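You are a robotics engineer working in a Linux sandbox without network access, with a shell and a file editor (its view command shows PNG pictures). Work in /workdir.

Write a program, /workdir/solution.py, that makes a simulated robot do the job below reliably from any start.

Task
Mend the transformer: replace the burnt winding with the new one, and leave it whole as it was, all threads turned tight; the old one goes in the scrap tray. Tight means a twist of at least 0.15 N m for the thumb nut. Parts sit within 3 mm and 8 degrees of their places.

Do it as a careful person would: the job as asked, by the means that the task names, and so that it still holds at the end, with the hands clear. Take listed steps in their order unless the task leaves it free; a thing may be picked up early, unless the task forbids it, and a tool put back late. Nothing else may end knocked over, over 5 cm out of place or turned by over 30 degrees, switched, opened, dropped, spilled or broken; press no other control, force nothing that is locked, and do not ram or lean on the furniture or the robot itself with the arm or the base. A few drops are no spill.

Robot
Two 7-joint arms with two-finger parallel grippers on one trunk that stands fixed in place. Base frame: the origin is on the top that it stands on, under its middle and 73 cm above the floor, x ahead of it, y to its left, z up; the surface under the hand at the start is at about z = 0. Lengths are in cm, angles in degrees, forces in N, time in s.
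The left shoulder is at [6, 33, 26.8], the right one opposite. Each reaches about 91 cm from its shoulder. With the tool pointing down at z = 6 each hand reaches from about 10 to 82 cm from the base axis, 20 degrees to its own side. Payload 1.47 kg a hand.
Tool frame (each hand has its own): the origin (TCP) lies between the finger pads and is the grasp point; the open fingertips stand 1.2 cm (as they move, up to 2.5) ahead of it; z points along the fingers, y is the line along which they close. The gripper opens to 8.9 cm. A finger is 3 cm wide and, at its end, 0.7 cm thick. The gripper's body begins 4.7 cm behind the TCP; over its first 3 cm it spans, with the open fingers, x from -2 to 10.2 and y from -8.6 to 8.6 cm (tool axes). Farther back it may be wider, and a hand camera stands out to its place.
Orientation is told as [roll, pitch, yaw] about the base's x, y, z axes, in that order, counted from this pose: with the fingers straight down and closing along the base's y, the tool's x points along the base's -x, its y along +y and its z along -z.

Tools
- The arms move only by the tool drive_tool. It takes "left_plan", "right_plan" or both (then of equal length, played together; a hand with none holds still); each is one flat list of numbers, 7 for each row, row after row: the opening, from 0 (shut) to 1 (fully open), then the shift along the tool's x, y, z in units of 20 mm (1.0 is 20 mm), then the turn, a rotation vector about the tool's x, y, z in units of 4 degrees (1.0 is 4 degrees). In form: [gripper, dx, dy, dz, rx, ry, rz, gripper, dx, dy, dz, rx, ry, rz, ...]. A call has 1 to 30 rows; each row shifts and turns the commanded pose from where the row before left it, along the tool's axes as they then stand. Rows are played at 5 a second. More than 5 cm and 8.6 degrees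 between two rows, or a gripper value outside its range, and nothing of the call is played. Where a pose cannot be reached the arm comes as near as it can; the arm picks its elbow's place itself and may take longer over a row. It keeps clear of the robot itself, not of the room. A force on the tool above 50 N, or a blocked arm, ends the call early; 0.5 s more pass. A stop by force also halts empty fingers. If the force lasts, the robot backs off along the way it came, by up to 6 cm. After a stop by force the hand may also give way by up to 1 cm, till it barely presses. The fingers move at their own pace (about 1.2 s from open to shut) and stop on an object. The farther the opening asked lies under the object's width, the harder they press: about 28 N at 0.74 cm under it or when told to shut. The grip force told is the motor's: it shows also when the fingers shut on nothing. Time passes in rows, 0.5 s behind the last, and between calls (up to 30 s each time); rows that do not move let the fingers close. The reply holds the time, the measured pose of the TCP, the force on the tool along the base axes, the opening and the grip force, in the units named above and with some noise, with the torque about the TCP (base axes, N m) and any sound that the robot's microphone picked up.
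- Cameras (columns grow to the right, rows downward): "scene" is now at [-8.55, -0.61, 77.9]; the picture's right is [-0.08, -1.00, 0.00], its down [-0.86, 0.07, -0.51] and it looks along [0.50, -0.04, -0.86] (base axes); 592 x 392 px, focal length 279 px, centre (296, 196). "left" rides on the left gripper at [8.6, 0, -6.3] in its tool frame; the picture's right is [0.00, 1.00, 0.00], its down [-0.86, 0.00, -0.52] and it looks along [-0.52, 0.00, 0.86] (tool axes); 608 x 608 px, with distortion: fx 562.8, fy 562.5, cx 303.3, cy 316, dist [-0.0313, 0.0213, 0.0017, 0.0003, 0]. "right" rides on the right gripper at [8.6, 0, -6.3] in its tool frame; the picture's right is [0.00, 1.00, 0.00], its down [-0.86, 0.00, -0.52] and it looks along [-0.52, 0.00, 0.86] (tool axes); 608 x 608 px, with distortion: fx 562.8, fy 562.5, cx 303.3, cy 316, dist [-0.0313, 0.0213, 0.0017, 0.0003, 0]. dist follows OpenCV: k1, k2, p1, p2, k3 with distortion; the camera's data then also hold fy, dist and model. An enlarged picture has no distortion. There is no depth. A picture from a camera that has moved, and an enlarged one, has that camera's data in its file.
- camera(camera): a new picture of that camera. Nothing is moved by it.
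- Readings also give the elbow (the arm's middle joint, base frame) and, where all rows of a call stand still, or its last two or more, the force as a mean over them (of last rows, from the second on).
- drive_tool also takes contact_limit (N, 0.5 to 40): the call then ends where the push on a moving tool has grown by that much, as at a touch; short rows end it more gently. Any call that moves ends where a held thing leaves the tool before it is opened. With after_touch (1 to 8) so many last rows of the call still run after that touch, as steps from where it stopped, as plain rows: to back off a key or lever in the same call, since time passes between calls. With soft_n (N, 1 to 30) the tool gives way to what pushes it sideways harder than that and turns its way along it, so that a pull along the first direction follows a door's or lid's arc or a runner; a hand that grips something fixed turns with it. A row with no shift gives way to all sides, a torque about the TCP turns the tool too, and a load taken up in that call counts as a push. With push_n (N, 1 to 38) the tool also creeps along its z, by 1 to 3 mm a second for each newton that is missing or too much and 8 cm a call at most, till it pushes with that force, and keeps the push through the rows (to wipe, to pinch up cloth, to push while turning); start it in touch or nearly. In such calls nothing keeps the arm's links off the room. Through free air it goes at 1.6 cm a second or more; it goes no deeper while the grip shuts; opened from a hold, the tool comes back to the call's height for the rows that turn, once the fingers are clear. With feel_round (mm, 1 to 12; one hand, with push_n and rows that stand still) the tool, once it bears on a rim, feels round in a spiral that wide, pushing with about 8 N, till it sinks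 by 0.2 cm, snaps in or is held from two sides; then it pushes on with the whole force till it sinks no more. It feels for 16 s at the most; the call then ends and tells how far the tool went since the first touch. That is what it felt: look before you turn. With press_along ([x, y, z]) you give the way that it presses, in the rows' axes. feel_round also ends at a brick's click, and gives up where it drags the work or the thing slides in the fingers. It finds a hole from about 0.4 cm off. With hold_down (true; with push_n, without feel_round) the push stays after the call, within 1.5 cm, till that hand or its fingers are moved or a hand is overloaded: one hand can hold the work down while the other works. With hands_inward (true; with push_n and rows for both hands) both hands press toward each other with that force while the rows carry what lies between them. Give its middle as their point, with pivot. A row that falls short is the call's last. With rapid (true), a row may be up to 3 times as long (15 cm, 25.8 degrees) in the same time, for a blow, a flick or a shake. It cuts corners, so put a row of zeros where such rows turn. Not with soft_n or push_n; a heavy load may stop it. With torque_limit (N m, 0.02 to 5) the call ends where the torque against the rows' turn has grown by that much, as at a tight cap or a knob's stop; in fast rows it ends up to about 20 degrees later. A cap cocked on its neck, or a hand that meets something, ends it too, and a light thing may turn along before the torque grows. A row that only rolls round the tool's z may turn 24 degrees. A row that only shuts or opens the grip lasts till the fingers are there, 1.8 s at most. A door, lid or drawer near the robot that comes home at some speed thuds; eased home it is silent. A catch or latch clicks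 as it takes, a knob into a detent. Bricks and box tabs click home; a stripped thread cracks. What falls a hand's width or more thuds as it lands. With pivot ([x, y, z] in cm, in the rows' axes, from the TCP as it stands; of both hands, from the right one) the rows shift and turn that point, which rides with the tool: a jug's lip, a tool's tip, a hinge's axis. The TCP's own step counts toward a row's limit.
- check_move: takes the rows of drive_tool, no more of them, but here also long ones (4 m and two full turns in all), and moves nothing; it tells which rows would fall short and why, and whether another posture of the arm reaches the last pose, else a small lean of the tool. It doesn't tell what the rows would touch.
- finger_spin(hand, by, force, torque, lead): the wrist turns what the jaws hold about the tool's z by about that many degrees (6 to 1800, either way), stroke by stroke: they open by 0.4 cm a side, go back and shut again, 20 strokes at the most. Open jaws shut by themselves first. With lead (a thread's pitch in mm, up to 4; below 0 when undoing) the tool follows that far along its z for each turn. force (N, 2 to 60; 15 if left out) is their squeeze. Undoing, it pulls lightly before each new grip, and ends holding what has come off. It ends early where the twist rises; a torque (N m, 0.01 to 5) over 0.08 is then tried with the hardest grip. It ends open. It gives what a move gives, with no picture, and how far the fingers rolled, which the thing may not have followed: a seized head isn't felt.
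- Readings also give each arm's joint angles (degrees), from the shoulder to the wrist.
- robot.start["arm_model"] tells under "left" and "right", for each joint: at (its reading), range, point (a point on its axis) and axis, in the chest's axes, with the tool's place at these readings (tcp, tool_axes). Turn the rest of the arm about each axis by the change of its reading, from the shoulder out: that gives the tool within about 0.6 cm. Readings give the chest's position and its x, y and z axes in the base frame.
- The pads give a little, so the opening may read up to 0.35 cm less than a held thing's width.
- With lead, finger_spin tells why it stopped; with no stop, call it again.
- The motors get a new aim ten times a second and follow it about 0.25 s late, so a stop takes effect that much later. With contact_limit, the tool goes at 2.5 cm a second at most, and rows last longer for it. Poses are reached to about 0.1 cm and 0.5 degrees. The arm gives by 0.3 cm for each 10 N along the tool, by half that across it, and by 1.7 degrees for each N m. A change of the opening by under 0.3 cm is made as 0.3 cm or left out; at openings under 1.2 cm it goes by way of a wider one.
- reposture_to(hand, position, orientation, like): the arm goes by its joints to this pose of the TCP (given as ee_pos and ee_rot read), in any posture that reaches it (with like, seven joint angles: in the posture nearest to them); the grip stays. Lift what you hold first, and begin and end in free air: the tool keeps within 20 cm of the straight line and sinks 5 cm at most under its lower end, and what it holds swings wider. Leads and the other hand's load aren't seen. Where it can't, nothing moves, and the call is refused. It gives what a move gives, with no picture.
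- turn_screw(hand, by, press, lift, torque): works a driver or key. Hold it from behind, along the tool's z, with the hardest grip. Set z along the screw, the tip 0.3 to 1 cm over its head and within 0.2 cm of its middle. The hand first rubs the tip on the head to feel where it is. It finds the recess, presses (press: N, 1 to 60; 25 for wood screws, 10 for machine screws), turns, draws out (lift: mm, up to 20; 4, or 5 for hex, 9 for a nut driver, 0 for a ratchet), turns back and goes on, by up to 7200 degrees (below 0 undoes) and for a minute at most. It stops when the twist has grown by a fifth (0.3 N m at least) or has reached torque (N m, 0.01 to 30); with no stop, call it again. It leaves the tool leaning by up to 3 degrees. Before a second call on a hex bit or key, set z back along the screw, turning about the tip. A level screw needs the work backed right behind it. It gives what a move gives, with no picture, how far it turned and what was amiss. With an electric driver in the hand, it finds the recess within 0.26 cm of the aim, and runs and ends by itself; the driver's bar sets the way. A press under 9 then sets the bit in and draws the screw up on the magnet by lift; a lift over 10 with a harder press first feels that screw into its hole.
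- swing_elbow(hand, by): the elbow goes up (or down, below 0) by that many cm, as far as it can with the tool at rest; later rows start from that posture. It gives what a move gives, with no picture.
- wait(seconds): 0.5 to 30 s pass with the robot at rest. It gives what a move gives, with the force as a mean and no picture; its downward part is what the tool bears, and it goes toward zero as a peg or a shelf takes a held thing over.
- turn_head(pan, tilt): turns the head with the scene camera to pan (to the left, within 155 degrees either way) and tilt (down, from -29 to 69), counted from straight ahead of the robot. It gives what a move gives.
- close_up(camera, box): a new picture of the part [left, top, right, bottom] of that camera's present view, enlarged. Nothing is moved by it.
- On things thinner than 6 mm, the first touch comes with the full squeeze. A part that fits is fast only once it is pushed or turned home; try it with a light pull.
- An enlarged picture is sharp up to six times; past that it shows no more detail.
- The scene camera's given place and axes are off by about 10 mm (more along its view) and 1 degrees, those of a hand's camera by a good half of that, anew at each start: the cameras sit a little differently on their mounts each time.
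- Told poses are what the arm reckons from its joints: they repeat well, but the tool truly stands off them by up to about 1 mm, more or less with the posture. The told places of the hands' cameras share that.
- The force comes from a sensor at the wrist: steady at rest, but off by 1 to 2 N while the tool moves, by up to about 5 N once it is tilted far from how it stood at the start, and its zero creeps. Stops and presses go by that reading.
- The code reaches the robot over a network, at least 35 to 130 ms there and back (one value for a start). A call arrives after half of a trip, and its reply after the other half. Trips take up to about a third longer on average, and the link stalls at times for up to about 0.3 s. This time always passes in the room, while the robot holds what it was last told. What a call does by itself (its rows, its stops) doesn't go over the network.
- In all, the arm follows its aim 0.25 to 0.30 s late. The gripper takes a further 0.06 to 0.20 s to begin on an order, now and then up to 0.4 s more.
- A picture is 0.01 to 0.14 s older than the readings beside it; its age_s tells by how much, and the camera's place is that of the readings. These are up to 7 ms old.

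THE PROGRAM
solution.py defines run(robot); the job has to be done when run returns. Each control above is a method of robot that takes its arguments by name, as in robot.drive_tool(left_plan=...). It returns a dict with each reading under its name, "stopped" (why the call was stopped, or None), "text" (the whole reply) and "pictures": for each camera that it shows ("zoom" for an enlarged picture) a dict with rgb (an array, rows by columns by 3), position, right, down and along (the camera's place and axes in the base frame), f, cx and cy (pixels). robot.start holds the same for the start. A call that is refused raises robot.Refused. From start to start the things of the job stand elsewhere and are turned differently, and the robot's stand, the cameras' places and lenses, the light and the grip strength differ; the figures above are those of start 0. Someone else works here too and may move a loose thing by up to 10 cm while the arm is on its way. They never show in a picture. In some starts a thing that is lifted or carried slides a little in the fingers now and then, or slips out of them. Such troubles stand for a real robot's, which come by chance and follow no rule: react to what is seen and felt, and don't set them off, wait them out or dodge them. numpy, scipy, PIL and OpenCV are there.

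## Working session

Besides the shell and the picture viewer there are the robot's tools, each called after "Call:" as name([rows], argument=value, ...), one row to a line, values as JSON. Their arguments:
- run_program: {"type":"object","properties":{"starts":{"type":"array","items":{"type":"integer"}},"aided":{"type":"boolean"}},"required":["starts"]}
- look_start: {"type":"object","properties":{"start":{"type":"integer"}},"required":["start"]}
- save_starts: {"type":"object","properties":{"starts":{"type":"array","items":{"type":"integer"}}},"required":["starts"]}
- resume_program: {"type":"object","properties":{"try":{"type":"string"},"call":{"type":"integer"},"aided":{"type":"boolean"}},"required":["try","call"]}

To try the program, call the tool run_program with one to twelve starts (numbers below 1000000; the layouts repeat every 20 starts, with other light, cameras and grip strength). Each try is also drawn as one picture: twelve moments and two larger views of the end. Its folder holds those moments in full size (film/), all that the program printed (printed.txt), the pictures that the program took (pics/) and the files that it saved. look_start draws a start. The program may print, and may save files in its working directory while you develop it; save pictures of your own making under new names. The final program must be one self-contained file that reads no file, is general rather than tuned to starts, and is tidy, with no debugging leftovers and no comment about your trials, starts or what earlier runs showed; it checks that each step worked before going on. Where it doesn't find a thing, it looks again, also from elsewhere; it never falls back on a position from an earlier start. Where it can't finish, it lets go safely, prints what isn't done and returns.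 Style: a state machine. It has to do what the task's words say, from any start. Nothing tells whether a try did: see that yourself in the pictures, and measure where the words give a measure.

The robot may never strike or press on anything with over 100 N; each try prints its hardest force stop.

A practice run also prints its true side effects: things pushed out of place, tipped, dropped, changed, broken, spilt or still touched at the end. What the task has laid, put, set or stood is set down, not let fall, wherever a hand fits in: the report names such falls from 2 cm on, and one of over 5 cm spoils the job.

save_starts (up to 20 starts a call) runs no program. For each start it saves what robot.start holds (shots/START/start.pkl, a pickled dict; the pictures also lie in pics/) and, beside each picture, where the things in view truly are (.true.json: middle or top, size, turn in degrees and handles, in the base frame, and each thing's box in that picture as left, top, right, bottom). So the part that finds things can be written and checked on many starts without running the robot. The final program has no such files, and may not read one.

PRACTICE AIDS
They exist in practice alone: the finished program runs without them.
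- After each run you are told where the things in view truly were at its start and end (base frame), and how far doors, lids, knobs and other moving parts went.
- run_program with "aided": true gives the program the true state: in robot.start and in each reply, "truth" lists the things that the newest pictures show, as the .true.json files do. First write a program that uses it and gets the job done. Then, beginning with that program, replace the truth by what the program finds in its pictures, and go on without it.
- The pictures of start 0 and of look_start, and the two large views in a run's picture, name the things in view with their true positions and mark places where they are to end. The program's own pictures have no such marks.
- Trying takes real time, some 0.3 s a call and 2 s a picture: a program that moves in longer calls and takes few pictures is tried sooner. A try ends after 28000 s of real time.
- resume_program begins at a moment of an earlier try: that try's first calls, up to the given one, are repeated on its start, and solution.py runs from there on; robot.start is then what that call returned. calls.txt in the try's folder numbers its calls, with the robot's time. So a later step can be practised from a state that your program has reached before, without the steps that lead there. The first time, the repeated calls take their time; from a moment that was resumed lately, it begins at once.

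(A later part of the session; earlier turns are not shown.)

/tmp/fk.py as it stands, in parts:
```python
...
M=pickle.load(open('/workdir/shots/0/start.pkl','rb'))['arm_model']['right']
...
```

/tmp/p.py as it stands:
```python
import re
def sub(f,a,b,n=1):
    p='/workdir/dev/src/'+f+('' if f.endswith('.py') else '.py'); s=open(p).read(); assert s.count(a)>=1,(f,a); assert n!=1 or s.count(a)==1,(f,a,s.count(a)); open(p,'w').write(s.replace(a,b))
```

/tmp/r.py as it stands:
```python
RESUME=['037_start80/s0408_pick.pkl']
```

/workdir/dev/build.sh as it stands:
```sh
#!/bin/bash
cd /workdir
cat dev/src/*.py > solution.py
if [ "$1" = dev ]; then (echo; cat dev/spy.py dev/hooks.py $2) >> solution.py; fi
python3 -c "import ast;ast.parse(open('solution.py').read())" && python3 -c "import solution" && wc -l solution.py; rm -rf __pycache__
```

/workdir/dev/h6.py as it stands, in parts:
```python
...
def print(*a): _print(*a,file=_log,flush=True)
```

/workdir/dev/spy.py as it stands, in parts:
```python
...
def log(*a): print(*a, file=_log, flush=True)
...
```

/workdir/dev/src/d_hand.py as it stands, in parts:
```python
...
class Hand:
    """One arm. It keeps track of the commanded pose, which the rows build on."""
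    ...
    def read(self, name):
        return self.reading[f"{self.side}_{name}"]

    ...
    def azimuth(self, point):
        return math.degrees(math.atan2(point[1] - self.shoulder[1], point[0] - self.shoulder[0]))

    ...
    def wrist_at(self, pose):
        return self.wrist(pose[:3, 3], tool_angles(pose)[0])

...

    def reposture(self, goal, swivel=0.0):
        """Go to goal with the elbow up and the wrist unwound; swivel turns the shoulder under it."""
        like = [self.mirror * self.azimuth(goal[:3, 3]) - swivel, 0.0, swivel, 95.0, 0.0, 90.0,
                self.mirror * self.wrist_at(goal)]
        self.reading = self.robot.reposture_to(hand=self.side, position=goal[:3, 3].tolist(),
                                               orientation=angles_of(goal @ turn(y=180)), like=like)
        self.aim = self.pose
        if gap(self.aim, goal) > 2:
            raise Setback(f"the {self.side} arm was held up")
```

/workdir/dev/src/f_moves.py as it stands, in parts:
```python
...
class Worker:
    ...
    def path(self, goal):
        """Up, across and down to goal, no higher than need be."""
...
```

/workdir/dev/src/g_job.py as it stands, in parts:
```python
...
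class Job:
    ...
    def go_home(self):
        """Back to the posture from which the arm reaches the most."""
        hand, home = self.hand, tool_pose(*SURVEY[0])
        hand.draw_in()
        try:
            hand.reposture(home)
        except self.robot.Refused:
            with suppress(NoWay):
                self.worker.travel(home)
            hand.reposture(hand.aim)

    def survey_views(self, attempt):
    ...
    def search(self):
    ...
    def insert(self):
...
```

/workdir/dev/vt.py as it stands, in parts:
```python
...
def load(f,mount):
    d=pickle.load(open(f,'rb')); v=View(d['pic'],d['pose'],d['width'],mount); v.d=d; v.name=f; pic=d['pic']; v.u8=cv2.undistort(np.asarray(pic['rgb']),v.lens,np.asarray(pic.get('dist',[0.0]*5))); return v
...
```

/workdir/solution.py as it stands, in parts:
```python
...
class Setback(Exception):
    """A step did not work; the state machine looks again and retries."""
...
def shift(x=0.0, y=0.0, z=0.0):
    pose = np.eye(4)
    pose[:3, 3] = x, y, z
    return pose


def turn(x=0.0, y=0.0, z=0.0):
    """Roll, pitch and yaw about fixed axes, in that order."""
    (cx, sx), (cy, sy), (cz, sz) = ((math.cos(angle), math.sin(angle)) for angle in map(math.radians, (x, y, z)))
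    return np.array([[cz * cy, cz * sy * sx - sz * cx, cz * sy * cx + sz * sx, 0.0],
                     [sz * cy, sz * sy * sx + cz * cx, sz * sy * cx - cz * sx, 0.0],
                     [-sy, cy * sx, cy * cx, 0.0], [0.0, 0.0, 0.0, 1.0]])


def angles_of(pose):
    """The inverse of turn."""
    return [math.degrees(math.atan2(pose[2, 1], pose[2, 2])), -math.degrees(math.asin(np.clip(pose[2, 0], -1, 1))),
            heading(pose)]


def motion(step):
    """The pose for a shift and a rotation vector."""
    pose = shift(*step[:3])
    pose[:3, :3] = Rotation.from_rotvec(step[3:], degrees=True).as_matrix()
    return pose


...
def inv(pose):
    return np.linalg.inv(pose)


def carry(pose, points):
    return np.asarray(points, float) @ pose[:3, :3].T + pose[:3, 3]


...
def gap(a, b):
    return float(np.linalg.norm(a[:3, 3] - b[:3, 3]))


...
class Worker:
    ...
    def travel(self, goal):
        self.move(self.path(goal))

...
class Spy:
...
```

View /workdir/runs/041_start134/film.png

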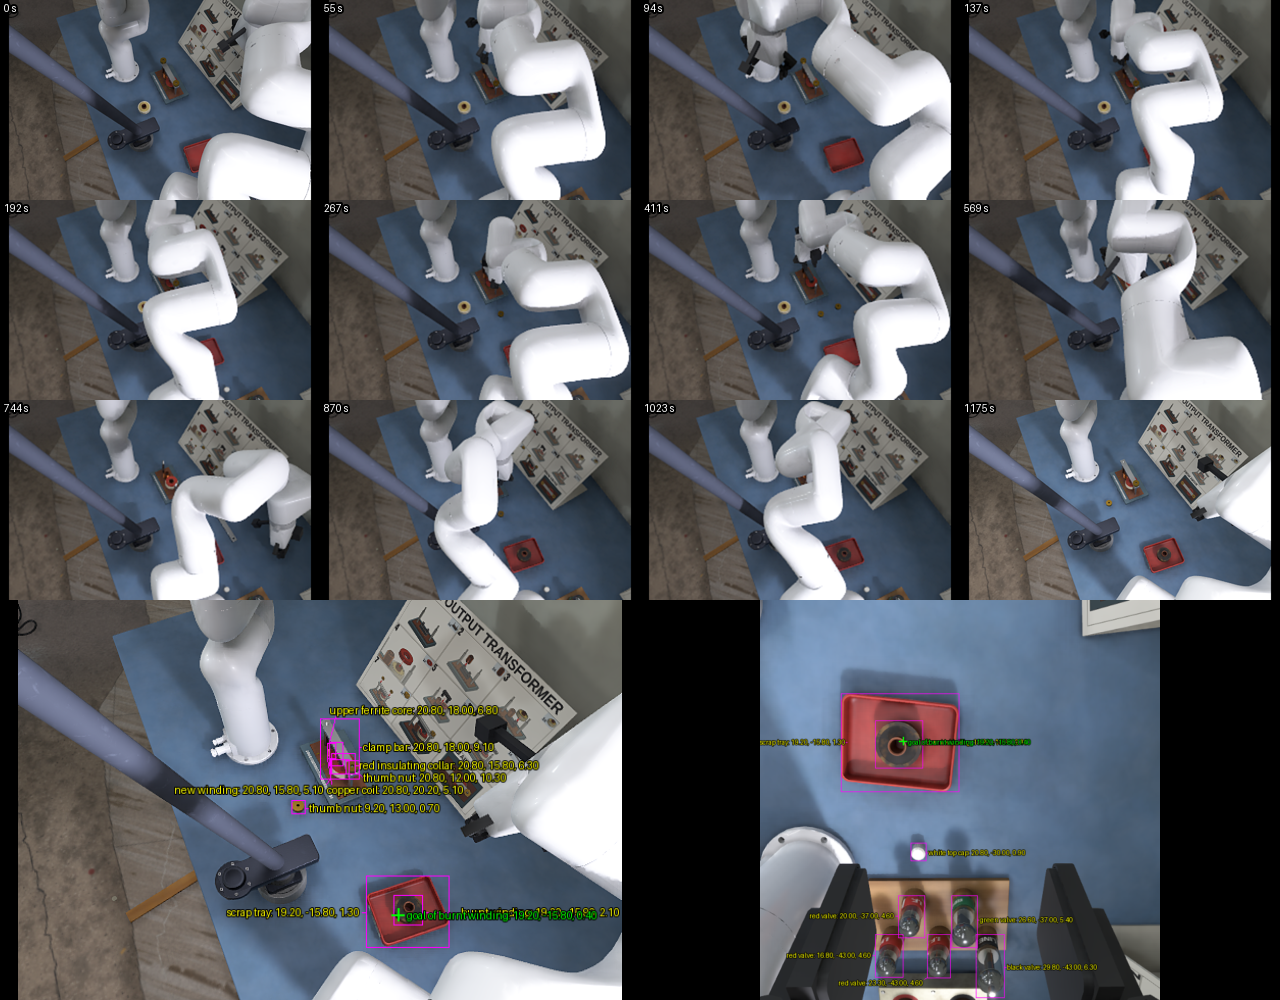

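```bash
cd /workdir && sed -n '545,604p;818,850p' runs/041_start134/log.txt | grep -v '^[0-9]* check_move.*every row is in reach' | sed -E 's/ M=\[[^]]*\]//; s/ F=\[[^]]*\]//' | cut -c1-330; cat /tmp/fk.py
```

```text
427 camera v058_search
   # candidates upper core 1.6s [0.76, 0.76, 0.44, 0.43, 0.0, 0.0] ['upper core mid=[54.18,-18.79,0.88] yaw=90.1 lean=90.0 TRUE [54.3, -18.9, 0.9] yaw=-89.0 tilt=90 err=[-0.12,0.11,-0.02]']
== pick upper core call=427 real=409
428 D {right: 1} t=705.6 p=[46.15,-21.85,37.05] r=[-0.1,8.0,74.0] w=8.87 g=0.0 J=[-4,-8,21,101,-4,91,123] 
429 D {right: 3} t=706.9 p=[34.94,-24.98,37.01] r=[-0.2,7.9,74.0] w=8.87 g=0.0 J=[-3,-32,17,121,2,93,117] 
430 reposture_to {hand: right, position: [26.0, -16.0, 36.0], orientation: [0.0, 12.000000000000004, -90.0], like: [40.36453657309736, 0.0, 0.0, 95.0, 0.0, 90.0, -49.635463426902675]} t=711.2 p=[25.98,-16.03,36.03] r=[-0.2,12.0,-90.1] w=8.87 g=0.1 J=[32,-48,-1,136,10,86,-58] 
   # best 1.0s [52.43,-18.80,2.69] [-179.87,60.00,0.00] w 6.15 play 1.3 cost 105 wrist 17 room 1.37
432 D {right: 22} t=717.9 p=[52.52,-18.75,7.33] r=[-0.2,60.2,180.0] w=7.48 g=0.1 J=[76,46,-45,154,17,-54,38] 
433 camera v059_pick
   # confirm True [0.69] upper core mid=[54.17,-18.82,0.86] yaw=90.5 lean=90.2 TRUE [54.3, -18.9, 0.9] yaw=-89.0 tilt=90 err=[-0.13,0.08,-0.04]
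434 D {right: 2} t=719.3 p=[52.45,-18.84,7.28] r=[-0.1,60.1,-179.5] w=7.48 g=0.0 J=[75,46,-45,155,16,-55,38] 
435 D {right: 10, contact_limit: 6} t=722.0 p=[52.47,-18.79,2.67] r=[-0.2,60.1,-179.5] w=7.48 g=0.1 J=[72,56,-40,150,18,-59,43] 
436 D {right: 1} t=724.0 p=[52.46,-18.82,2.67] r=[-0.2,60.1,-179.5] w=6.21 g=25.8 J=[72,56,-40,150,18,-59,43] 
437 D {right: 11, contact_limit: 7} t=726.9 p=[52.51,-18.89,6.7] r=[-0.2,60.1,-179.5] w=6.21 g=25.0 J=[75,47,-44,154,16,-55,39] 
438 D {right: 3} t=728.2 p=[52.55,-18.8,9.32] r=[-0.2,60.1,-179.6] w=6.21 g=25.1 J=[78,41,-48,156,16,-52,35] 
== set_down upper core call=438 real=418
   # best 1.2s [46.09,-25.43,3.53] [-59.95,-30.19,0.00] w 6.15 play 1.3 cost 110 wrist -109 room 2.00
440 D {right: 30} t=736.3 p=[46.08,-25.32,8.16] r=[-0.3,-30.4,-59.9] w=6.21 g=25.7 J=[80,51,-71,114,-154,-42,63] 
441 camera v060_set_down
   # grip True [0.74] in_hand [0.08,-0.10,4.17] tilt [-27.58,0.12] upper core mid=[46.96,-27.06,6.30] yaw=-150.4 lean=2.8 TRUE [47.0, -27.1, 6.3] yaw=30.0 tilt=4 err=[-0.04,0.04,-0.00]
442 D {right: 2} t=737.7 p=[46.16,-25.34,8.35] r=[0.4,-27.5,-59.8] w=6.21 g=25.8 J=[79,48,-70,114,-154,-42,60] 
443 D {right: 14, contact_limit: 3} t=741.1 p=[46.13,-25.33,3.73] r=[0.3,-27.6,-59.7] w=6.21 g=26.2 J=[76,51,-65,115,-150,-37,59] stopped in row 14 (right hand): the force on the tool changed by as much as was asked; the commanded pose now lies on the row's line, as far along as the tool got
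   # touch upper core above -0.00
444 D {right: 1} t=742.4 p=[46.13,-25.33,3.72] r=[0.3,-27.6,-59.7] w=7.45 g=0.1 J=[76,51,-65,115,-150,-37,59] 
445 D {right: 3} t=743.7 p=[46.09,-25.37,7.26] r=[0.4,-27.6,-59.8] w=7.45 g=0.1 J=[78,49,-70,114,-152,-41,59] 
446 D {right: 2} t=744.8 p=[46.07,-25.33,7.72] r=[0.3,-27.6,-59.7] w=7.45 g=0.0 J=[79,48,-70,114,-152,-41,59] 
447 D {right: 8} t=747.1 p=[46.15,-25.2,36.98] r=[0.1,-27.8,-59.9] w=7.45 g=0.0 J=[80,40,-96,82,-160,-82,50] 
448 D {right: 3} t=748.4 p=[35.53,-27.24,36.96] r=[0.3,-27.9,-60.0] w=7.45 g=0.0 J=[111,43,-123,107,-164,-78,46] 
449 reposture_to REFUSED it found no way there; nothing moved
450 D {right: 14} t=752.0 p=[26.02,-15.93,36.05] r=[-0.2,12.0,-90.2] w=7.45 g=0.1 J=[127,39,-134,118,-141,-95,77] 
451 reposture_to REFUSED it found no way there; nothing moved
== recover upper core call=451 real=430
452 D {right: 2} t=753.4 p=[26.11,-15.99,36.54] r=[-0.3,12.0,-90.2] w=7.45 g=0.0 J=[128,38,-134,116,-142,-95,78] 
== pick upper core call=452 real=430
   # best 0.1s [46.99,-26.98,4.80] [-149.86,-0.00,0.00] w 1.80 play 1.3 cost 19 wrist -22 room 2.00
454 D {right: 16} t=758.3 p=[47.0,-26.92,9.36] r=[0.0,0.1,-149.8] w=3.13 g=0.0 J=[57,51,-74,109,-125,-66,111] 
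455 camera v061_pick
   # confirm True [0.8] upper core mid=[46.95,-26.92,1.74] yaw=-149.6 lean=0.2 TRUE [47.1, -27.0, 1.8] yaw=30.0 tilt=0 err=[-0.15,0.08,-0.06]
456 D {right: 2} t=759.6 p=[47.0,-26.92,9.36] r=[0.0,0.1,-149.8] w=3.13 g=0.1 J=[57,51,-74,109,-125,-66,111] 
457 D {right: 10, contact_limit: 6} t=762.3 p=[46.96,-26.93,4.79] r=[0.0,-0.1,-149.3] w=3.13 g=0.1 J=[54,54,-69,111,-121,-61,108] 
458 D {right: 1} t=763.6 p=[47.0,-26.84,4.81] r=[0.0,0.0,-149.3] w=1.8 g=25.6 J=[54,54,-69,111,-121,-61,108] 
459 D {right: 5} t=765.3 p=[47.04,-26.9,10.46] r=[0.0,-0.1,-149.3] w=1.8 g=26.2 J=[57,50,-75,108,-126,-67,111] 
== insert upper core call=459 real=435
460 check_move {right: 28}  right hand would fall short: row 20, 21, 22 (row 20: joint 6 at its end (1 is at the shoulder); short by 1.7 cm and 1.0 degrees; another posture of the arm reaches the last pose)
!! setback no way to the place for the upper core
== recover upper core call=460 real=435
461 D {right: 2} t=766.7 p=[47.01,-26.89,10.92] r=[0.0,0.0,-149.3] w=1.8 g=25.7 J=[58,50,-75,108,-126,-67,111] 
462 D {right: 7} t=768.9 p=[46.95,-26.93,37.02] r=[-0.1,-0.1,-149.4] w=1.8 g=26.0 J=[39,26,-52,68,-160,-95,142] 
463 D {right: 3} t=770.7 p=[35.66,-28.53,36.94] r=[-0.1,-0.1,-149.4] w=1.8 g=26.1 J=[110,14,-116,99,-167,-87,142] 
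464 reposture_to REFUSED it found no way there; nothing moved
465 D {right: 16} t=774.7 p=[26.02,-15.98,35.93] r=[0.1,12.0,-89.9] w=1.8 g=25.8 J=[148,28,-141,116,-151,-86,92] 
466 reposture_to REFUSED it found no way there; nothing moved
== recover upper core call=466 real=441
467 D {right: 2} t=776.1 p=[26.05,-15.99,36.43] r=[0.1,12.0,-89.9] w=1.8 g=26.5 J=[147,28,-141,115,-151,-87,92] 
== insert upper core call=467 real=441
   # best 0.0s [20.69,18.13,9.88] [-89.97,-0.22,0.21] w 1.80 play 1.3 cost 0 wrist -16 room 2.00
== insert second thumb nut call=647 real=598
648 check_move {right: 20}  right hand would fall short: row 16, 17 (row 16: joint 6 at its end (1 is at the shoulder); short by 1.5 cm and 6.0 degrees; another posture of the arm reaches the last pose)
649 check_move {right: 18}  right hand would fall short: row 14, 15 (row 14: joint 6 at its end (1 is at the shoulder); short by 1.9 cm and 6.0 degrees; another posture of the arm reaches the last pose)
650 check_move {right: 16}  right hand would fall short: row 11, 12 (row 11: joint 6 at its end (1 is at the shoulder); short by 0.5 cm and 1.0 degrees; another posture of the arm reaches the last pose)
651 check_move {right: 19}  right hand would fall short: row 11, 12, 13 (row 11: joint 6 at its end (1 is at the shoulder); short by 1.7 cm and 3.0 degrees; no clear posture reaches the last pose from here; it does with the tool turned by [-8.0, 13.0, 0.0] degrees about the base axes)
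652 check_move {right: 19}  right hand would fall short: row 11, 12 (row 11: joint 6 at its end (1 is at the shoulder); short by 3.4 cm and 4.0 degrees; no clear posture reaches the last pose from here; it does with the tool turned by [-4.0, 14.0, 0.0] degrees about the base axes)
653 check_move {right: 19}  right hand would fall short: row 11, 12, 13 (row 11: joint 6 at its end (1 is at the shoulder); short by 2.8 cm and 1.0 degrees; no clear posture reaches the last pose from here; it does with the tool turned by [-11.0, 10.0, 0.0] degrees about the base axes)
654 check_move {right: 13}  right hand would fall short: row 9, 10 (row 9: joint 6 at its end (1 is at the shoulder); short by 2.5 cm and 1.0 degrees; another posture of the arm reaches the last pose)
655 check_move {right: 13}  right hand would fall short: row 9, 10 (row 9: joint 6 at its end (1 is at the shoulder); short by 2.5 cm and 2.0 degrees; another posture of the arm reaches the last pose)
656 check_move {right: 13}  right hand would fall short: row 9, 10 (row 9: joint 6 at its end (1 is at the shoulder); short by 2.8 cm and 5.0 degrees; another posture of the arm reaches the last pose)
657 check_move {right: 15}  right hand would fall short: row 11, 12 (row 11: joint 6 at its end (1 is at the shoulder); short by 2.6 cm and 6.0 degrees; another posture of the arm reaches the last pose)
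658 check_move {right: 17}  right hand would fall short: row 13, 14 (row 13: joint 6 at its end (1 is at the shoulder); short by 2.0 cm and 6.0 degrees; another posture of the arm reaches the last pose)
659 check_move {right: 20}  right hand would fall short: row 15, 16, 17 (row 15: joint 6, 7 at its end (1 is at the shoulder); short by 1.6 cm and 6.0 degrees; another posture of the arm reaches the last pose)
660 check_move {right: 22}  right hand would fall short: row 15, 16, 17, 18 (row 15: joint 6, 7 at its end (1 is at the shoulder); short by 0.4 cm and 2.0 degrees; another posture of the arm reaches the last pose)
661 check_move {right: 24}  right hand would fall short: row 16, 17, 18, 19, 20 (row 16: joint 6, 7 at its end (1 is at the shoulder); short by 0.7 cm and 3.0 degrees; another posture of the arm reaches the last pose)
662 check_move {right: 27}  right hand would fall short: row 17, 18, 19, 20, 21, 22, 23 (row 17: joint 6, 7 at its end (1 is at the shoulder); short by 0.6 cm and 3.0 degrees; another posture of the arm reaches the last pose)
663 check_move {right: 30}  right hand would fall short: row 18, 19, 20, 21, 22, 23, 24, 25, 26, 29 (row 18: joint 6, 7 at its end (1 is at the shoulder); short by 0.7 cm and 4.0 degrees; another posture of the arm reaches the last pose)
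664 check_move {right: 30}  right hand would fall short: row 17, 18, 19, 20, 21, 22, 23, 24, 25, 26, 27, 28, 29, 30 (row 17: joint 6, 7 at its end (1 is at the shoulder); short by 0.9 cm and 6.0 degrees; another posture of the arm reaches the last pose)
665 check_move {right: 30}  right hand would fall short: row 16, 17, 18, 19, 20, 21, 22, 23, 24, 25, 26, 27, 28, 29, 30 (row 16: joint 7 at its end (1 is at the shoulder); short by 0.9 cm and 8.0 degrees; another posture of the arm reaches the last pose)
666 check_move {right: 30}  right hand would fall short: row 16, 17, 18, 19, 20, 21, 22, 23, 24, 25, 26, 27, 28, 29, 30 (row 16: joint 7 at its end (1 is at the shoulder); short by 1.4 cm and 13.0 degrees; another posture of the arm reaches the last pose)
!! setback no room to turn the second thumb nut
== recover second thumb nut call=666 real=607
667 D {right: 2} t=1063.8 p=[18.96,3.07,8.9] r=[-0.1,0.0,-54.1] w=2.57 g=25.7 J=[117,38,-65,116,-138,-55,84] 
668 D {right: 8} t=1066.3 p=[18.91,2.98,37.01] r=[-0.1,0.0,-54.1] w=2.57 g=25.6 J=[121,29,-82,80,-151,-95,98] 
669 D {right: 3} t=1067.5 p=[16.12,-4.83,37.02] r=[-0.2,0.0,-54.0] w=2.57 g=26.2 J=[159,24,-114,100,-158,-90,96] 
670 reposture_to REFUSED it found no way there; nothing moved
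671 D {right: 12} t=1070.8 p=[26.04,-15.94,35.93] r=[0.3,12.1,-89.5] w=2.57 g=26.0 J=[151,27,-142,116,-152,-85,93] 
672 reposture_to REFUSED it found no way there; nothing moved
== recover second thumb nut call=672 real=611
673 D {right: 2} t=1072.0 p=[26.04,-15.96,36.44] r=[0.3,12.1,-89.5] w=2.57 g=26.1 J=[151,27,-142,114,-152,-86,94] 
== insert second thumb nut call=673 real=611
674 check_move {right: 25}  right hand would fall short: row 21 (row 21: joint 6 at its end (1 is at the shoulder); short by 2.6 cm and 6.0 degrees; another posture of the arm reaches the last pose)
675 check_move {right: 23}  right hand would fall short: row 19 (row 19: joint 6 at its end (1 is at the shoulder); short by 3.5 cm and 6.0 degrees; another posture of the arm reaches the last pose)
import pickle,numpy as np
from scipy.spatial.transform import Rotation as R
np.set_printoptions(precision=1,suppress=True,linewidth=160)
M=pickle.load(open('/workdir/shots/0/start.pkl','rb'))['arm_model']['right']
def fk(J):
    T=np.eye(4); pts=[]
    for p,ax,at,a in zip(M['point'],M['axis'],M['at'],J):
        p=np.array(p,float); ax=np.array(ax,float)
        pts.append((T[:3,:3]@p+T[:3,3]+[0,0,26.8],T[:3,:3]@ax))
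        D=np.eye(4); D[:3,:3]=R.from_rotvec(ax*(a-at),degrees=True).as_matrix(); D[:3,3]=p-D[:3,:3]@p
        T=T@D
    tcp=T[:3,:3]@np.array(M['tcp'])+T[:3,3]+[0,0,26.8]
    axes=T[:3,:3]@np.array(M['tool_axes']).T
    return pts,tcp,axes
if __name__=='__main__':
    for J in ([109,54,-34,122,22,-38,26],[109,53,-36,124,16,-40,28],[104,50,-31,125,17,-42,23],[46,-51,25,181,25,50,-21],[57,43,20,84,-16,56,-29]):
        pts,tcp,axes=fk(J); print(J,'tcp',tcp)
        for k,(p,a) in enumerate(pts): 
            if k>=3: print('  ',k+1,p,'tool frame',axes.T@(p-tcp),'axis',np.round(axes.T@a,2))
```

```bash
cd /workdir && grep -l 'reposture_to REFUSED' runs/*/log.txt; python3 - <<'E'
import pickle,re,glob,numpy as np,sys
sys.path.insert(0,'/tmp')
from fk import *
print({k:v for k,v in M.items()})
Q=[]
for f in sorted(glob.glob('/workdir/runs/0[2-4]*/log.txt')):
    L=open(f).read().split('\n'); last=None
    for l in L:
        if 'reposture_to' in l and ('hand: right' in l or 'REFUSED' in l) and last is not None:
            if abs(last[4])>100 or 'REFUSED' in l: print(f[14:27],last,'REFUSED' if 'REFUSED' in l else 'ok', l.split()[0]); Q.append(last)
        m=re.search(r'J=(\[[^]]*\])',l)
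        if m and ('right' in l): last=eval(m.group(1))
pickle.dump(Q,open('/tmp/Q.pkl','wb'))
E
cat dev/resume.py
```

```text
runs/034_start60/log.txt
runs/041_start134/log.txt
{'at': [-96.91, -63.67, 52.08, 113.8, 48.39, 108.92, 132.79], 'range': [[-175.0, 175.0], [-116.0, 118.0], [-175.0, 175.0], [-3.0, 181.0], [-175.0, 175.0], [-95.0, 178.0], [-175.0, 175.0]], 'point': [[6.0, -33.0, 0.0], [6.0, -33.0, 0.0], [9.16, -6.93, 13.0], [13.1, -8.85, 15.89], [38.23, -27.44, 31.89], [38.23, -27.44, 31.89], [43.4, -33.01, 22.19]], 'axis': [[0.0, 0.0, 1.0], [0.9927, -0.1203, 0.0], [0.1078, 0.8897, 0.4436], [0.6522, 0.2734, -0.707], [0.643, -0.6935, 0.3249], [0.7333, 0.6799, 0.0001], [0.0005, -0.0004, -1.0]], 'slides': [False, False, False, False, False, False, False], 'tcp': [43.41, -33.02, 7.21], 'tool_axes': [[-1.0, -0.0007, -0.0005], [-0.0007, 1.0, -0.0004], [0.0005, -0.0004, -1.0]]}
028_start19/l [152, -41, -47, 113, 151, -95, -175] ok 705
032_start74/l [5, -9, 7, 103, 175, -81, -133] ok 361
034_start60/l [-11, -23, 66, 100, -159, -90, 59] REFUSED 319
036_start60/l [-52, -37, 53, 109, -151, -95, 88] ok 3
036_start60/l [-96, -34, 65, 101, -150, -94, 57] ok 7
036_start60/l [-21, -34, 64, 101, -149, -95, 46] ok 11
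036_start60/l [-96, -35, 63, 102, -149, -95, 105] ok 15
036_start60/l [-51, -37, 53, 109, -151, -95, 38] ok 19
036_start60/l [-43, -6, 44, 99, -175, -86, 60] ok 24
037_start96/l [87, 25, -27, 87, -175, -95, 164] ok 301
038_start99/l [-63, 41, 146, 119, 164, -79, -17] ok 72
040_start107/ [-2, -14, 62, 100, -167, -87, 89] ok 412
041_start134/ [111, 43, -123, 107, -164, -78, 46] REFUSED 449
041_start134/ [127, 39, -134, 118, -141, -95, 77] REFUSED 451
041_start134/ [110, 14, -116, 99, -167, -87, 142] REFUSED 464
041_start134/ [148, 28, -141, 116, -151, -86, 92] REFUSED 466
041_start134/ [159, 24, -114, 100, -158, -90, 96] REFUSED 670
041_start134/ [151, 27, -142, 116, -152, -85, 93] REFUSED 672
041_start134/ [150, 27, -142, 113, -152, -87, 94] REFUSED 696
041_start134/ [150, 27, -142, 115, -152, -86, 94] REFUSED 698
041_start134/ [150, 26, -142, 113, -152, -88, 95] REFUSED 722
041_start134/ [151, 27, -142, 116, -152, -86, 94] REFUSED 724
041_start134/ [150, 27, -142, 114, -152, -87, 94] REFUSED 748
041_start134/ [151, 27, -143, 116, -152, -86, 94] REFUSED 750
041_start134/ [151, 27, -142, 114, -152, -87, 94] REFUSED 774
041_start134/ [150, 27, -142, 115, -152, -86, 94] REFUSED 776
041_start134/ [151, 26, -142, 113, -152, -87, 95] REFUSED 800
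041_start134/ [151, 27, -143, 116, -152, -86, 94] REFUSED 802
041_start134/ [150, 27, -142, 114, -152, -87, 94] REFUSED 826
041_start134/ [151, 26, -142, 115, -152, -86, 94] REFUSED 828
041_start134/ [150, 26, -142, 113, -152, -87, 94] REFUSED 852
041_start134/ [150, 27, -142, 115, -152, -86, 94] REFUSED 854
041_start134/ [174, 27, -117, 102, -155, -90, 144] ok 870
# ---- dev only: go on from the saved state (among RESUME) whose hand pose is the present one
def run(robot):
    global _spy
    import resource
    _spy=Spy(robot); job=Job(_spy); S=job.scene
    st=min((pickle.load(open('/workdir/runs/'+f,'rb')) for f in RESUME),key=lambda st:gap(st['aim'],job.hand.pose))
    S.mount.pose,S.mount.bench=st['mount']; S.heights=st['heights'].astype(float); S.calibrated=True
    job.hand.aim,job.hand.opening=st['aim'],st['opening']; job.stowed=True
    for t,(n,place,pose,thread,tight) in zip((S.frame,S.tray,*S.parts),st['things']):
        t.place,t.pose,t.thread,t.tight=place,pose,thread,tight
        if place=='hand':
            t.pose=st['aim']@st['in_hand']; job.worker.held=t; job.worker.in_hand=st['in_hand']
            job.worker.grasp=Option(0,st['aim'],min((p.width for p in t.kind.pinches),key=lambda w:abs(w-job.hand.width)))
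    job.scrapped=S.burnt.place=='tray'
    Job.stow=lambda self:State.CHOOSE
    job.run(); log('end real %.0f cpu %.0f mem %d'%(time.time()-_t0,time.process_time(),resource.getrusage(0).ru_maxrss/1e3))
```

```bash
cd /workdir && python3 - <<'E'
exec(open('/tmp/p.py').read())
sub('dev/src/d_hand.py','''    def reposture(self, goal, swivel=0.0):
        """Go to goal with the elbow up and the wrist unwound; swivel turns the shoulder under it."""
        like = [self.mirror * self.azimuth(goal[:3, 3]) - swivel, 0.0, swivel, 95.0, 0.0, 90.0,
                self.mirror * self.wrist_at(goal)]
        self.reading = self.robot.reposture_to(hand=self.side, position=goal[:3, 3].tolist(),
                                               orientation=angles_of(goal @ turn(y=180)), like=like)
        self.aim = self.pose
        if gap(self.aim, goal) > 2:
            raise Setback(f"the {self.side} arm was held up")
''','''    def pose_for(self, joints):
        """The tool's pose at these joint angles, by the arm's model."""
        model = self.robot.start["arm_model"][self.side]
        pose, tool = shift(z=self.shoulder[2]), shift(*model["tcp"])
        tool[:3, :3] = Rotation.from_matrix(np.transpose(model["tool_axes"])).as_matrix()
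        for point, axis, angle in zip(model["point"], model["axis"], np.subtract(joints, model["at"])):
            pose = pose @ motion(np.r_[point, np.multiply(axis, angle)]) @ inv(shift(*point))
        return pose @ tool

    def take_posture(self, goal, joints):
        self.reading = self.robot.reposture_to(hand=self.side, position=goal[:3, 3].tolist(),
                                               orientation=angles_of(goal @ turn(y=180)), like=list(map(float, joints)))
        self.aim = self.pose
        if gap(self.aim, goal) > 2:
            raise Setback(f"the {self.side} arm was held up")

    def reposture(self, goal, swivel=0.0):
        """Go to goal with the elbow up and the wrist unwound; swivel turns the shoulder under it."""
        self.take_posture(goal, [self.mirror * self.azimuth(goal[:3, 3]) - swivel, 0, swivel, 95, 0, 90,
                                 self.mirror * self.wrist_at(goal)])

    def untwist(self, bearing):
        """In short moves, straighten the shoulder under an upright arm, then lean back and turn the wrist over."""
        joints = np.array(self.read("joint angles"))
        base, _, _, _, roll, bend, spin = joints
        bend = np.clip(bend, -85, 110)
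        for posture in ([base, 0, np.clip(bearing - base, -165, 165), 80, roll, bend, spin],
                        [bearing, 0, 0, 80, roll, bend, spin], [bearing, -48, 0, 130, roll, 10 * np.sign(bend), spin],
                        [bearing, -48, 0, 130, 0, 10, 0], [bearing, -48, 0, 130, 0, 90, 0]):
            for joints in np.linspace(joints, posture, 2 + int(np.abs(posture - joints).max() / 45))[1:]:
                with suppress(self.robot.Refused):
                    self.take_posture(self.pose_for(joints), joints)
''')
sub('dev/src/g_job.py','''        except self.robot.Refused:
            with suppress(NoWay):
                self.worker.travel(home)
            hand.reposture(hand.aim)
''','''        except self.robot.Refused:
            hand.untwist(hand.azimuth(home[:3, 3]))
            hand.reposture(home)
''')
sub('dev/resume.py',"    _spy=Spy(robot); job","    _spy=Spy(robot); _spy.start=dict(robot.start,arm_model=pickle.load(open('/workdir/shots/0/start.pkl','rb'))['arm_model']); job")
E
dev/build.sh && python3 - <<'E'
import pickle,numpy as np,sys
sys.path.insert(0,'/workdir'); sys.dont_write_bytecode=True
import solution as S
st=pickle.load(open('/workdir/shots/0/start.pkl','rb'))
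class R:
    start=st
    class Refused(Exception): pass
Q=pickle.load(open('/tmp/Q.pkl','rb'))
np.set_printoptions(precision=1,suppress=True)
h=S.Hand(R,'right',dict(st)); print(h.pose_for(h.read('joint angles')),h.pose)
for q in Q[:18]+Q[-1:]:
    h.reading['right_joint angles']=q; path=[np.array(q,float)]
    h.take_posture=lambda goal,j: path.append(j)
    h.untwist(40.)
    fine=np.vstack([np.linspace(a,b,6) for a,b in zip(path,path[1:])])
    P=[h.pose_for(j) for j in fine]
    C=np.vstack([S.carry(p,[[x,y,z] for x,y,z in ((0,6,2),(0,-6,2),(10,0,-5),(0,8.6,-5),(0,-8.6,-5))]) for p in P])
    print(q,len(path),'start',P[0][:3,3],'min',C.min(0),'max',C.max(0))
E
```

```text
2042 solution.pyTraceback (most recent call last):
  File "<stdin>", line 2, in <module>
  File "<string>", line 3, in sub
FileNotFoundError: [Errno 2] No such file or directory: '/workdir/dev/src/dev/src/d_hand.py'
Traceback (most recent call last):
  File "<stdin>", line 10, in <module>
AttributeError: 'Hand' object has no attribute 'pose_for'
```

```bash
cd /workdir && cat /tmp/p.py; python3 - <<'E'
exec(open('/tmp/p.py').read())
sub('d_hand.py','''    def reposture(self, goal, swivel=0.0):
        """Go to goal with the elbow up and the wrist unwound; swivel turns the shoulder under it."""
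        like = [self.mirror * self.azimuth(goal[:3, 3]) - swivel, 0.0, swivel, 95.0, 0.0, 90.0,
                self.mirror * self.wrist_at(goal)]
        self.reading = self.robot.reposture_to(hand=self.side, position=goal[:3, 3].tolist(),
                                               orientation=angles_of(goal @ turn(y=180)), like=like)
        self.aim = self.pose
        if gap(self.aim, goal) > 2:
            raise Setback(f"the {self.side} arm was held up")
''','''    def pose_for(self, joints):
        """The tool's pose at these joint angles, by the arm's model."""
        model = self.robot.start["arm_model"][self.side]
        pose, tool = shift(z=self.shoulder[2]), shift(*model["tcp"])
        tool[:3, :3] = Rotation.from_matrix(np.transpose(model["tool_axes"])).as_matrix()
        for point, axis, angle in zip(model["point"], model["axis"], np.subtract(joints, model["at"])):
            pose = pose @ motion(np.r_[point, np.multiply(axis, angle)]) @ inv(shift(*point))
        return pose @ tool

    def take_posture(self, goal, joints):
        self.reading = self.robot.reposture_to(hand=self.side, position=goal[:3, 3].tolist(),
                                               orientation=angles_of(goal @ turn(y=180)), like=list(map(float, joints)))
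        self.aim = self.pose
        if gap(self.aim, goal) > 2:
            raise Setback(f"the {self.side} arm was held up")

    def reposture(self, goal, swivel=0.0):
        """Go to goal with the elbow up and the wrist unwound; swivel turns the shoulder under it."""
        self.take_posture(goal, [self.mirror * self.azimuth(goal[:3, 3]) - swivel, 0, swivel, 95, 0, 90,
                                 self.mirror * self.wrist_at(goal)])

    def untwist(self, bearing):
        """In short moves, straighten the shoulder under an upright arm, then lean back and turn the wrist over."""
        joints = np.array(self.read("joint angles"))
        base, _, _, _, roll, bend, spin = joints
        bend = np.clip(bend, -85, 110)
        for posture in ([base, 0, np.clip(bearing - base, -165, 165), 80, roll, bend, spin],
                        [bearing, 0, 0, 80, roll, bend, spin], [bearing, -48, 0, 130, roll, 10 * np.sign(bend), spin],
                        [bearing, -48, 0, 130, 0, 10, 0], [bearing, -48, 0, 130, 0, 90, 0]):
            for joints in np.linspace(joints, posture, 2 + int(np.abs(posture - joints).max() / 45))[1:]:
                with suppress(self.robot.Refused):
                    self.take_posture(self.pose_for(joints), joints)
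''')
sub('g_job.py','''        except self.robot.Refused:
            with suppress(NoWay):
                self.worker.travel(home)
            hand.reposture(hand.aim)
''','''        except self.robot.Refused:
            hand.untwist(hand.azimuth(home[:3, 3]))
            hand.reposture(home)
''')
sub('../resume.py',"    _spy=Spy(robot); job","    _spy=Spy(robot); _spy.start=dict(robot.start,arm_model=pickle.load(open('/workdir/shots/0/start.pkl','rb'))['arm_model']); job")
E
dev/build.sh && cat > /tmp/ut.py <<'E'
import pickle,numpy as np,sys
sys.path.insert(0,'/workdir'); sys.dont_write_bytecode=True
import solution as S
st=pickle.load(open('/workdir/shots/0/start.pkl','rb'))
class R:
    start=st
    class Refused(Exception): pass
Q=pickle.load(open('/tmp/Q.pkl','rb'))
np.set_printoptions(precision=1,suppress=True)
h=S.Hand(R,'right',dict(st)); print(h.pose_for(h.read('joint angles')),h.pose)
for q in Q[:18]+Q[-1:]:
    h.reading['right_joint angles']=q; path=[np.array(q,float)]
    h.take_posture=lambda goal,j: path.append(j)
    h.untwist(40.)
    fine=np.vstack([np.linspace(a,b,6) for a,b in zip(path,path[1:])])
    P=[h.pose_for(j) for j in fine]
    C=np.vstack([S.carry(p,[[x,y,z] for x,y,z in ((0,6,2),(0,-6,2),(10,0,-5),(0,8.6,-5),(0,-8.6,-5))]) for p in P])
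    print(q,len(path),'start',P[0][:3,3],'min',C.min(0),'max',C.max(0))
E
python3 /tmp/ut.py
```

```text
import re
def sub(f,a,b,n=1):
    p='/workdir/dev/src/'+f+('' if f.endswith('.py') else '.py'); s=open(p).read(); assert s.count(a)>=1,(f,a); assert n!=1 or s.count(a)==1,(f,a,s.count(a)); open(p,'w').write(s.replace(a,b))
2064 solution.py
[[ -1.   -0.    0.   43.4]
 [ -0.    1.   -0.  -33. ]
 [ -0.   -0.   -1.   34. ]
 [  0.    0.    0.    1. ]] [[ -1.    0.    0.   43.4]
 [  0.    1.    0.  -33. ]
 [ -0.    0.   -1.   34. ]
 [  0.    0.    0.    1. ]]
[152, -41, -47, 113, 151, -95, -175] 14 start [ 17.2 -11.2  37.1] min [  8.9 -24.8  33.3] max [48.1  1.2 80.3]
[5, -9, 7, 103, 175, -81, -133] 11 start [ 35.7 -28.8  36.8] min [ 19.5 -35.5  34.7] max [46.3 -1.2 80.1]
[-11, -23, 66, 100, -159, -90, 59] 12 start [11.3 -3.5 37.1] min [  1.4 -23.6  35.1] max [42.3  5.3 80. ]
[-52, -37, 53, 109, -151, -95, 88] 13 start [ 26. -16.  37.] min [ 17.4 -23.6  35. ] max [42.3  4.9 80.1]
[-96, -34, 65, 101, -150, -94, 57] 15 start [ 36.2 -30.1  36.8] min [ 16.8 -30.2  33.2] max [46.5  6.7 80. ]
[-21, -34, 64, 101, -149, -95, 46] 12 start [10.9 -3.2 37.2] min [  0.9 -23.6  35.2] max [42.3  7.2 80. ]
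[-96, -35, 63, 102, -149, -95, 105] 15 start [ 35.7 -30.3  37. ] min [ 18.1 -36.9  32.6] max [46.3  5.  80.2]
[-51, -37, 53, 109, -151, -95, 38] 13 start [ 25.7 -15.6  37. ] min [ 16.5 -23.6  35. ] max [42.3  6.8 80. ]
[-43, -6, 44, 99, -175, -86, 60] 12 start [ 35.9 -29.7  36.7] min [ 19.5 -34.1  34.6] max [43.3  2.1 79.9]
[87, 25, -27, 87, -175, -95, 164] 12 start [19.7 -2.  28. ] min [ 11.9 -23.6  26.2] max [42.3  8.8 80.1]
[-63, 41, 146, 119, 164, -79, -17] 13 start [ 17.6 -12.6  37. ] min [  9.7 -25.3  35. ] max [47.1 -1.2 79.9]
[-2, -14, 62, 100, -167, -87, 89] 11 start [13.9 -4.2 36.8] min [  5.3 -23.6  34.8] max [42.3  3.2 80. ]
[111, 43, -123, 107, -164, -78, 46] 13 start [ 35.7 -27.4  36.9] min [ 19.5 -31.2  33. ] max [43.   4.4 79.9]
[127, 39, -134, 118, -141, -95, 77] 13 start [ 25.8 -15.8  35.9] min [ 16.8 -23.6  33.9] max [42.3  8.  80.2]
[110, 14, -116, 99, -167, -87, 142] 13 start [ 35.9 -28.4  37. ] min [ 19.5 -35.8  35. ] max [44.5  4.2 80.2]
[148, 28, -141, 116, -151, -86, 92] 13 start [ 26.1 -16.2  35.7] min [ 17.5 -23.6  33.7] max [42.3  4.7 80.2]
[159, 24, -114, 100, -158, -90, 96] 13 start [15.9 -4.5 37.1] min [  9.  -23.6  35. ] max [42.3  3.9 80.1]
[151, 27, -142, 116, -152, -85, 93] 13 start [ 26.  -16.   35.5] min [ 17.4 -23.6  33.6] max [42.3  4.3 80.2]
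[174, 27, -117, 102, -155, -90, 144] 13 start [ 8.  -3.1 36.8] min [ -0.6 -23.6  34.8] max [42.3  7.2 80.3]
```

```bash
cd /workdir && sed -i 's/\[bearing, -48, 0, 130,/[bearing, -48, 0, 136,/g' dev/src/d_hand.py && ls runs/041_start134/s06* runs/041_start134/s04* && echo "RESUME=['041_start134/s0647_insert.pkl','041_start134/s0438_set_down.pkl']" > /tmp/r.py; dev/build.sh dev "dev/resume.py /tmp/r.py"
```

```text
runs/041_start134/s0407_set_down.pkl
runs/041_start134/s0415_search.pkl
runs/041_start134/s0427_pick.pkl
runs/041_start134/s0438_set_down.pkl
runs/041_start134/s0451_recover.pkl
runs/041_start134/s0452_pick.pkl
runs/041_start134/s0459_insert.pkl
runs/041_start134/s0460_recover.pkl
runs/041_start134/s0466_recover.pkl
runs/041_start134/s0467_insert.pkl
runs/041_start134/s0478_pick.pkl
runs/041_start134/s0485_insert.pkl
runs/041_start134/s0493_pick.pkl
runs/041_start134/s0640_pick.pkl
runs/041_start134/s0647_insert.pkl
runs/041_start134/s0666_recover.pkl
runs/041_start134/s0672_recover.pkl
runs/041_start134/s0673_insert.pkl
runs/041_start134/s0692_recover.pkl
runs/041_start134/s0698_recover.pkl
runs/041_start134/s0699_insert.pkl
2158 solution.py
```

Call:
resume_program(try="041_start134", call=647, aided=true)

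```text
start 134: the program ran to its end; ended at 1385 s after 260 calls; force stops 0; side effects: none; picture: runs/042_start134/film.png
truly, at the start (base frame, cm): copper coil middle [20.8, 20.2, 5.1], turned -90.0 degrees; new winding middle [6.5, 11.6, 1.7], turned 142.0 degrees; red insulating collar middle [20.8, 15.8, 6.3], turned -90.0 degrees; upper ferrite core middle [20.8, 18.0, 6.8], turned -90.0 degrees; clamp bar middle [20.8, 18.0, 9.1], turned -90.0 degrees; thumb nut middle [20.8, 24.0, 10.3], turned -90.0 degrees; thumb nut middle [20.8, 12.0, 10.3], turned -90.0 degrees; burnt winding middle [20.8, 15.8, 5.1], turned -90.0 degrees; leaflet middle [46.8, 17.7, 13.3], turned -83.0 degrees; transformer frame middle [20.8, 18.0, 5.3], turned -90.0 degrees; scrap tray middle [19.2, -15.8, 1.3], turned -97.0 degrees
truly, at the end (base frame, cm): copper coil middle [20.7, 20.2, 5.1], turned -90.0 degrees; new winding middle [20.8, 15.8, 5.1], turned 111.0 degrees; red insulating collar middle [20.8, 15.8, 6.3], turned -54.0 degrees; upper ferrite core middle [20.7, 18.1, 6.8], turned 91.0 degrees; clamp bar middle [20.8, 18.1, 9.1], turned -89.0 degrees; thumb nut middle [20.6, 24.0, 10.3], turned -37.0 degrees; thumb nut middle [20.8, 12.0, 10.3], turned -90.0 degrees; transformer frame middle [20.7, 18.0, 5.3], turned -89.0 degrees; leaflet middle [46.8, 17.7, 13.3], turned -83.0 degrees
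set_down: the second thumb nut slipped out
insert: no room to turn the second thumb nut
recover: it found no way there; nothing moved
insert: no room to turn the second thumb nut
```

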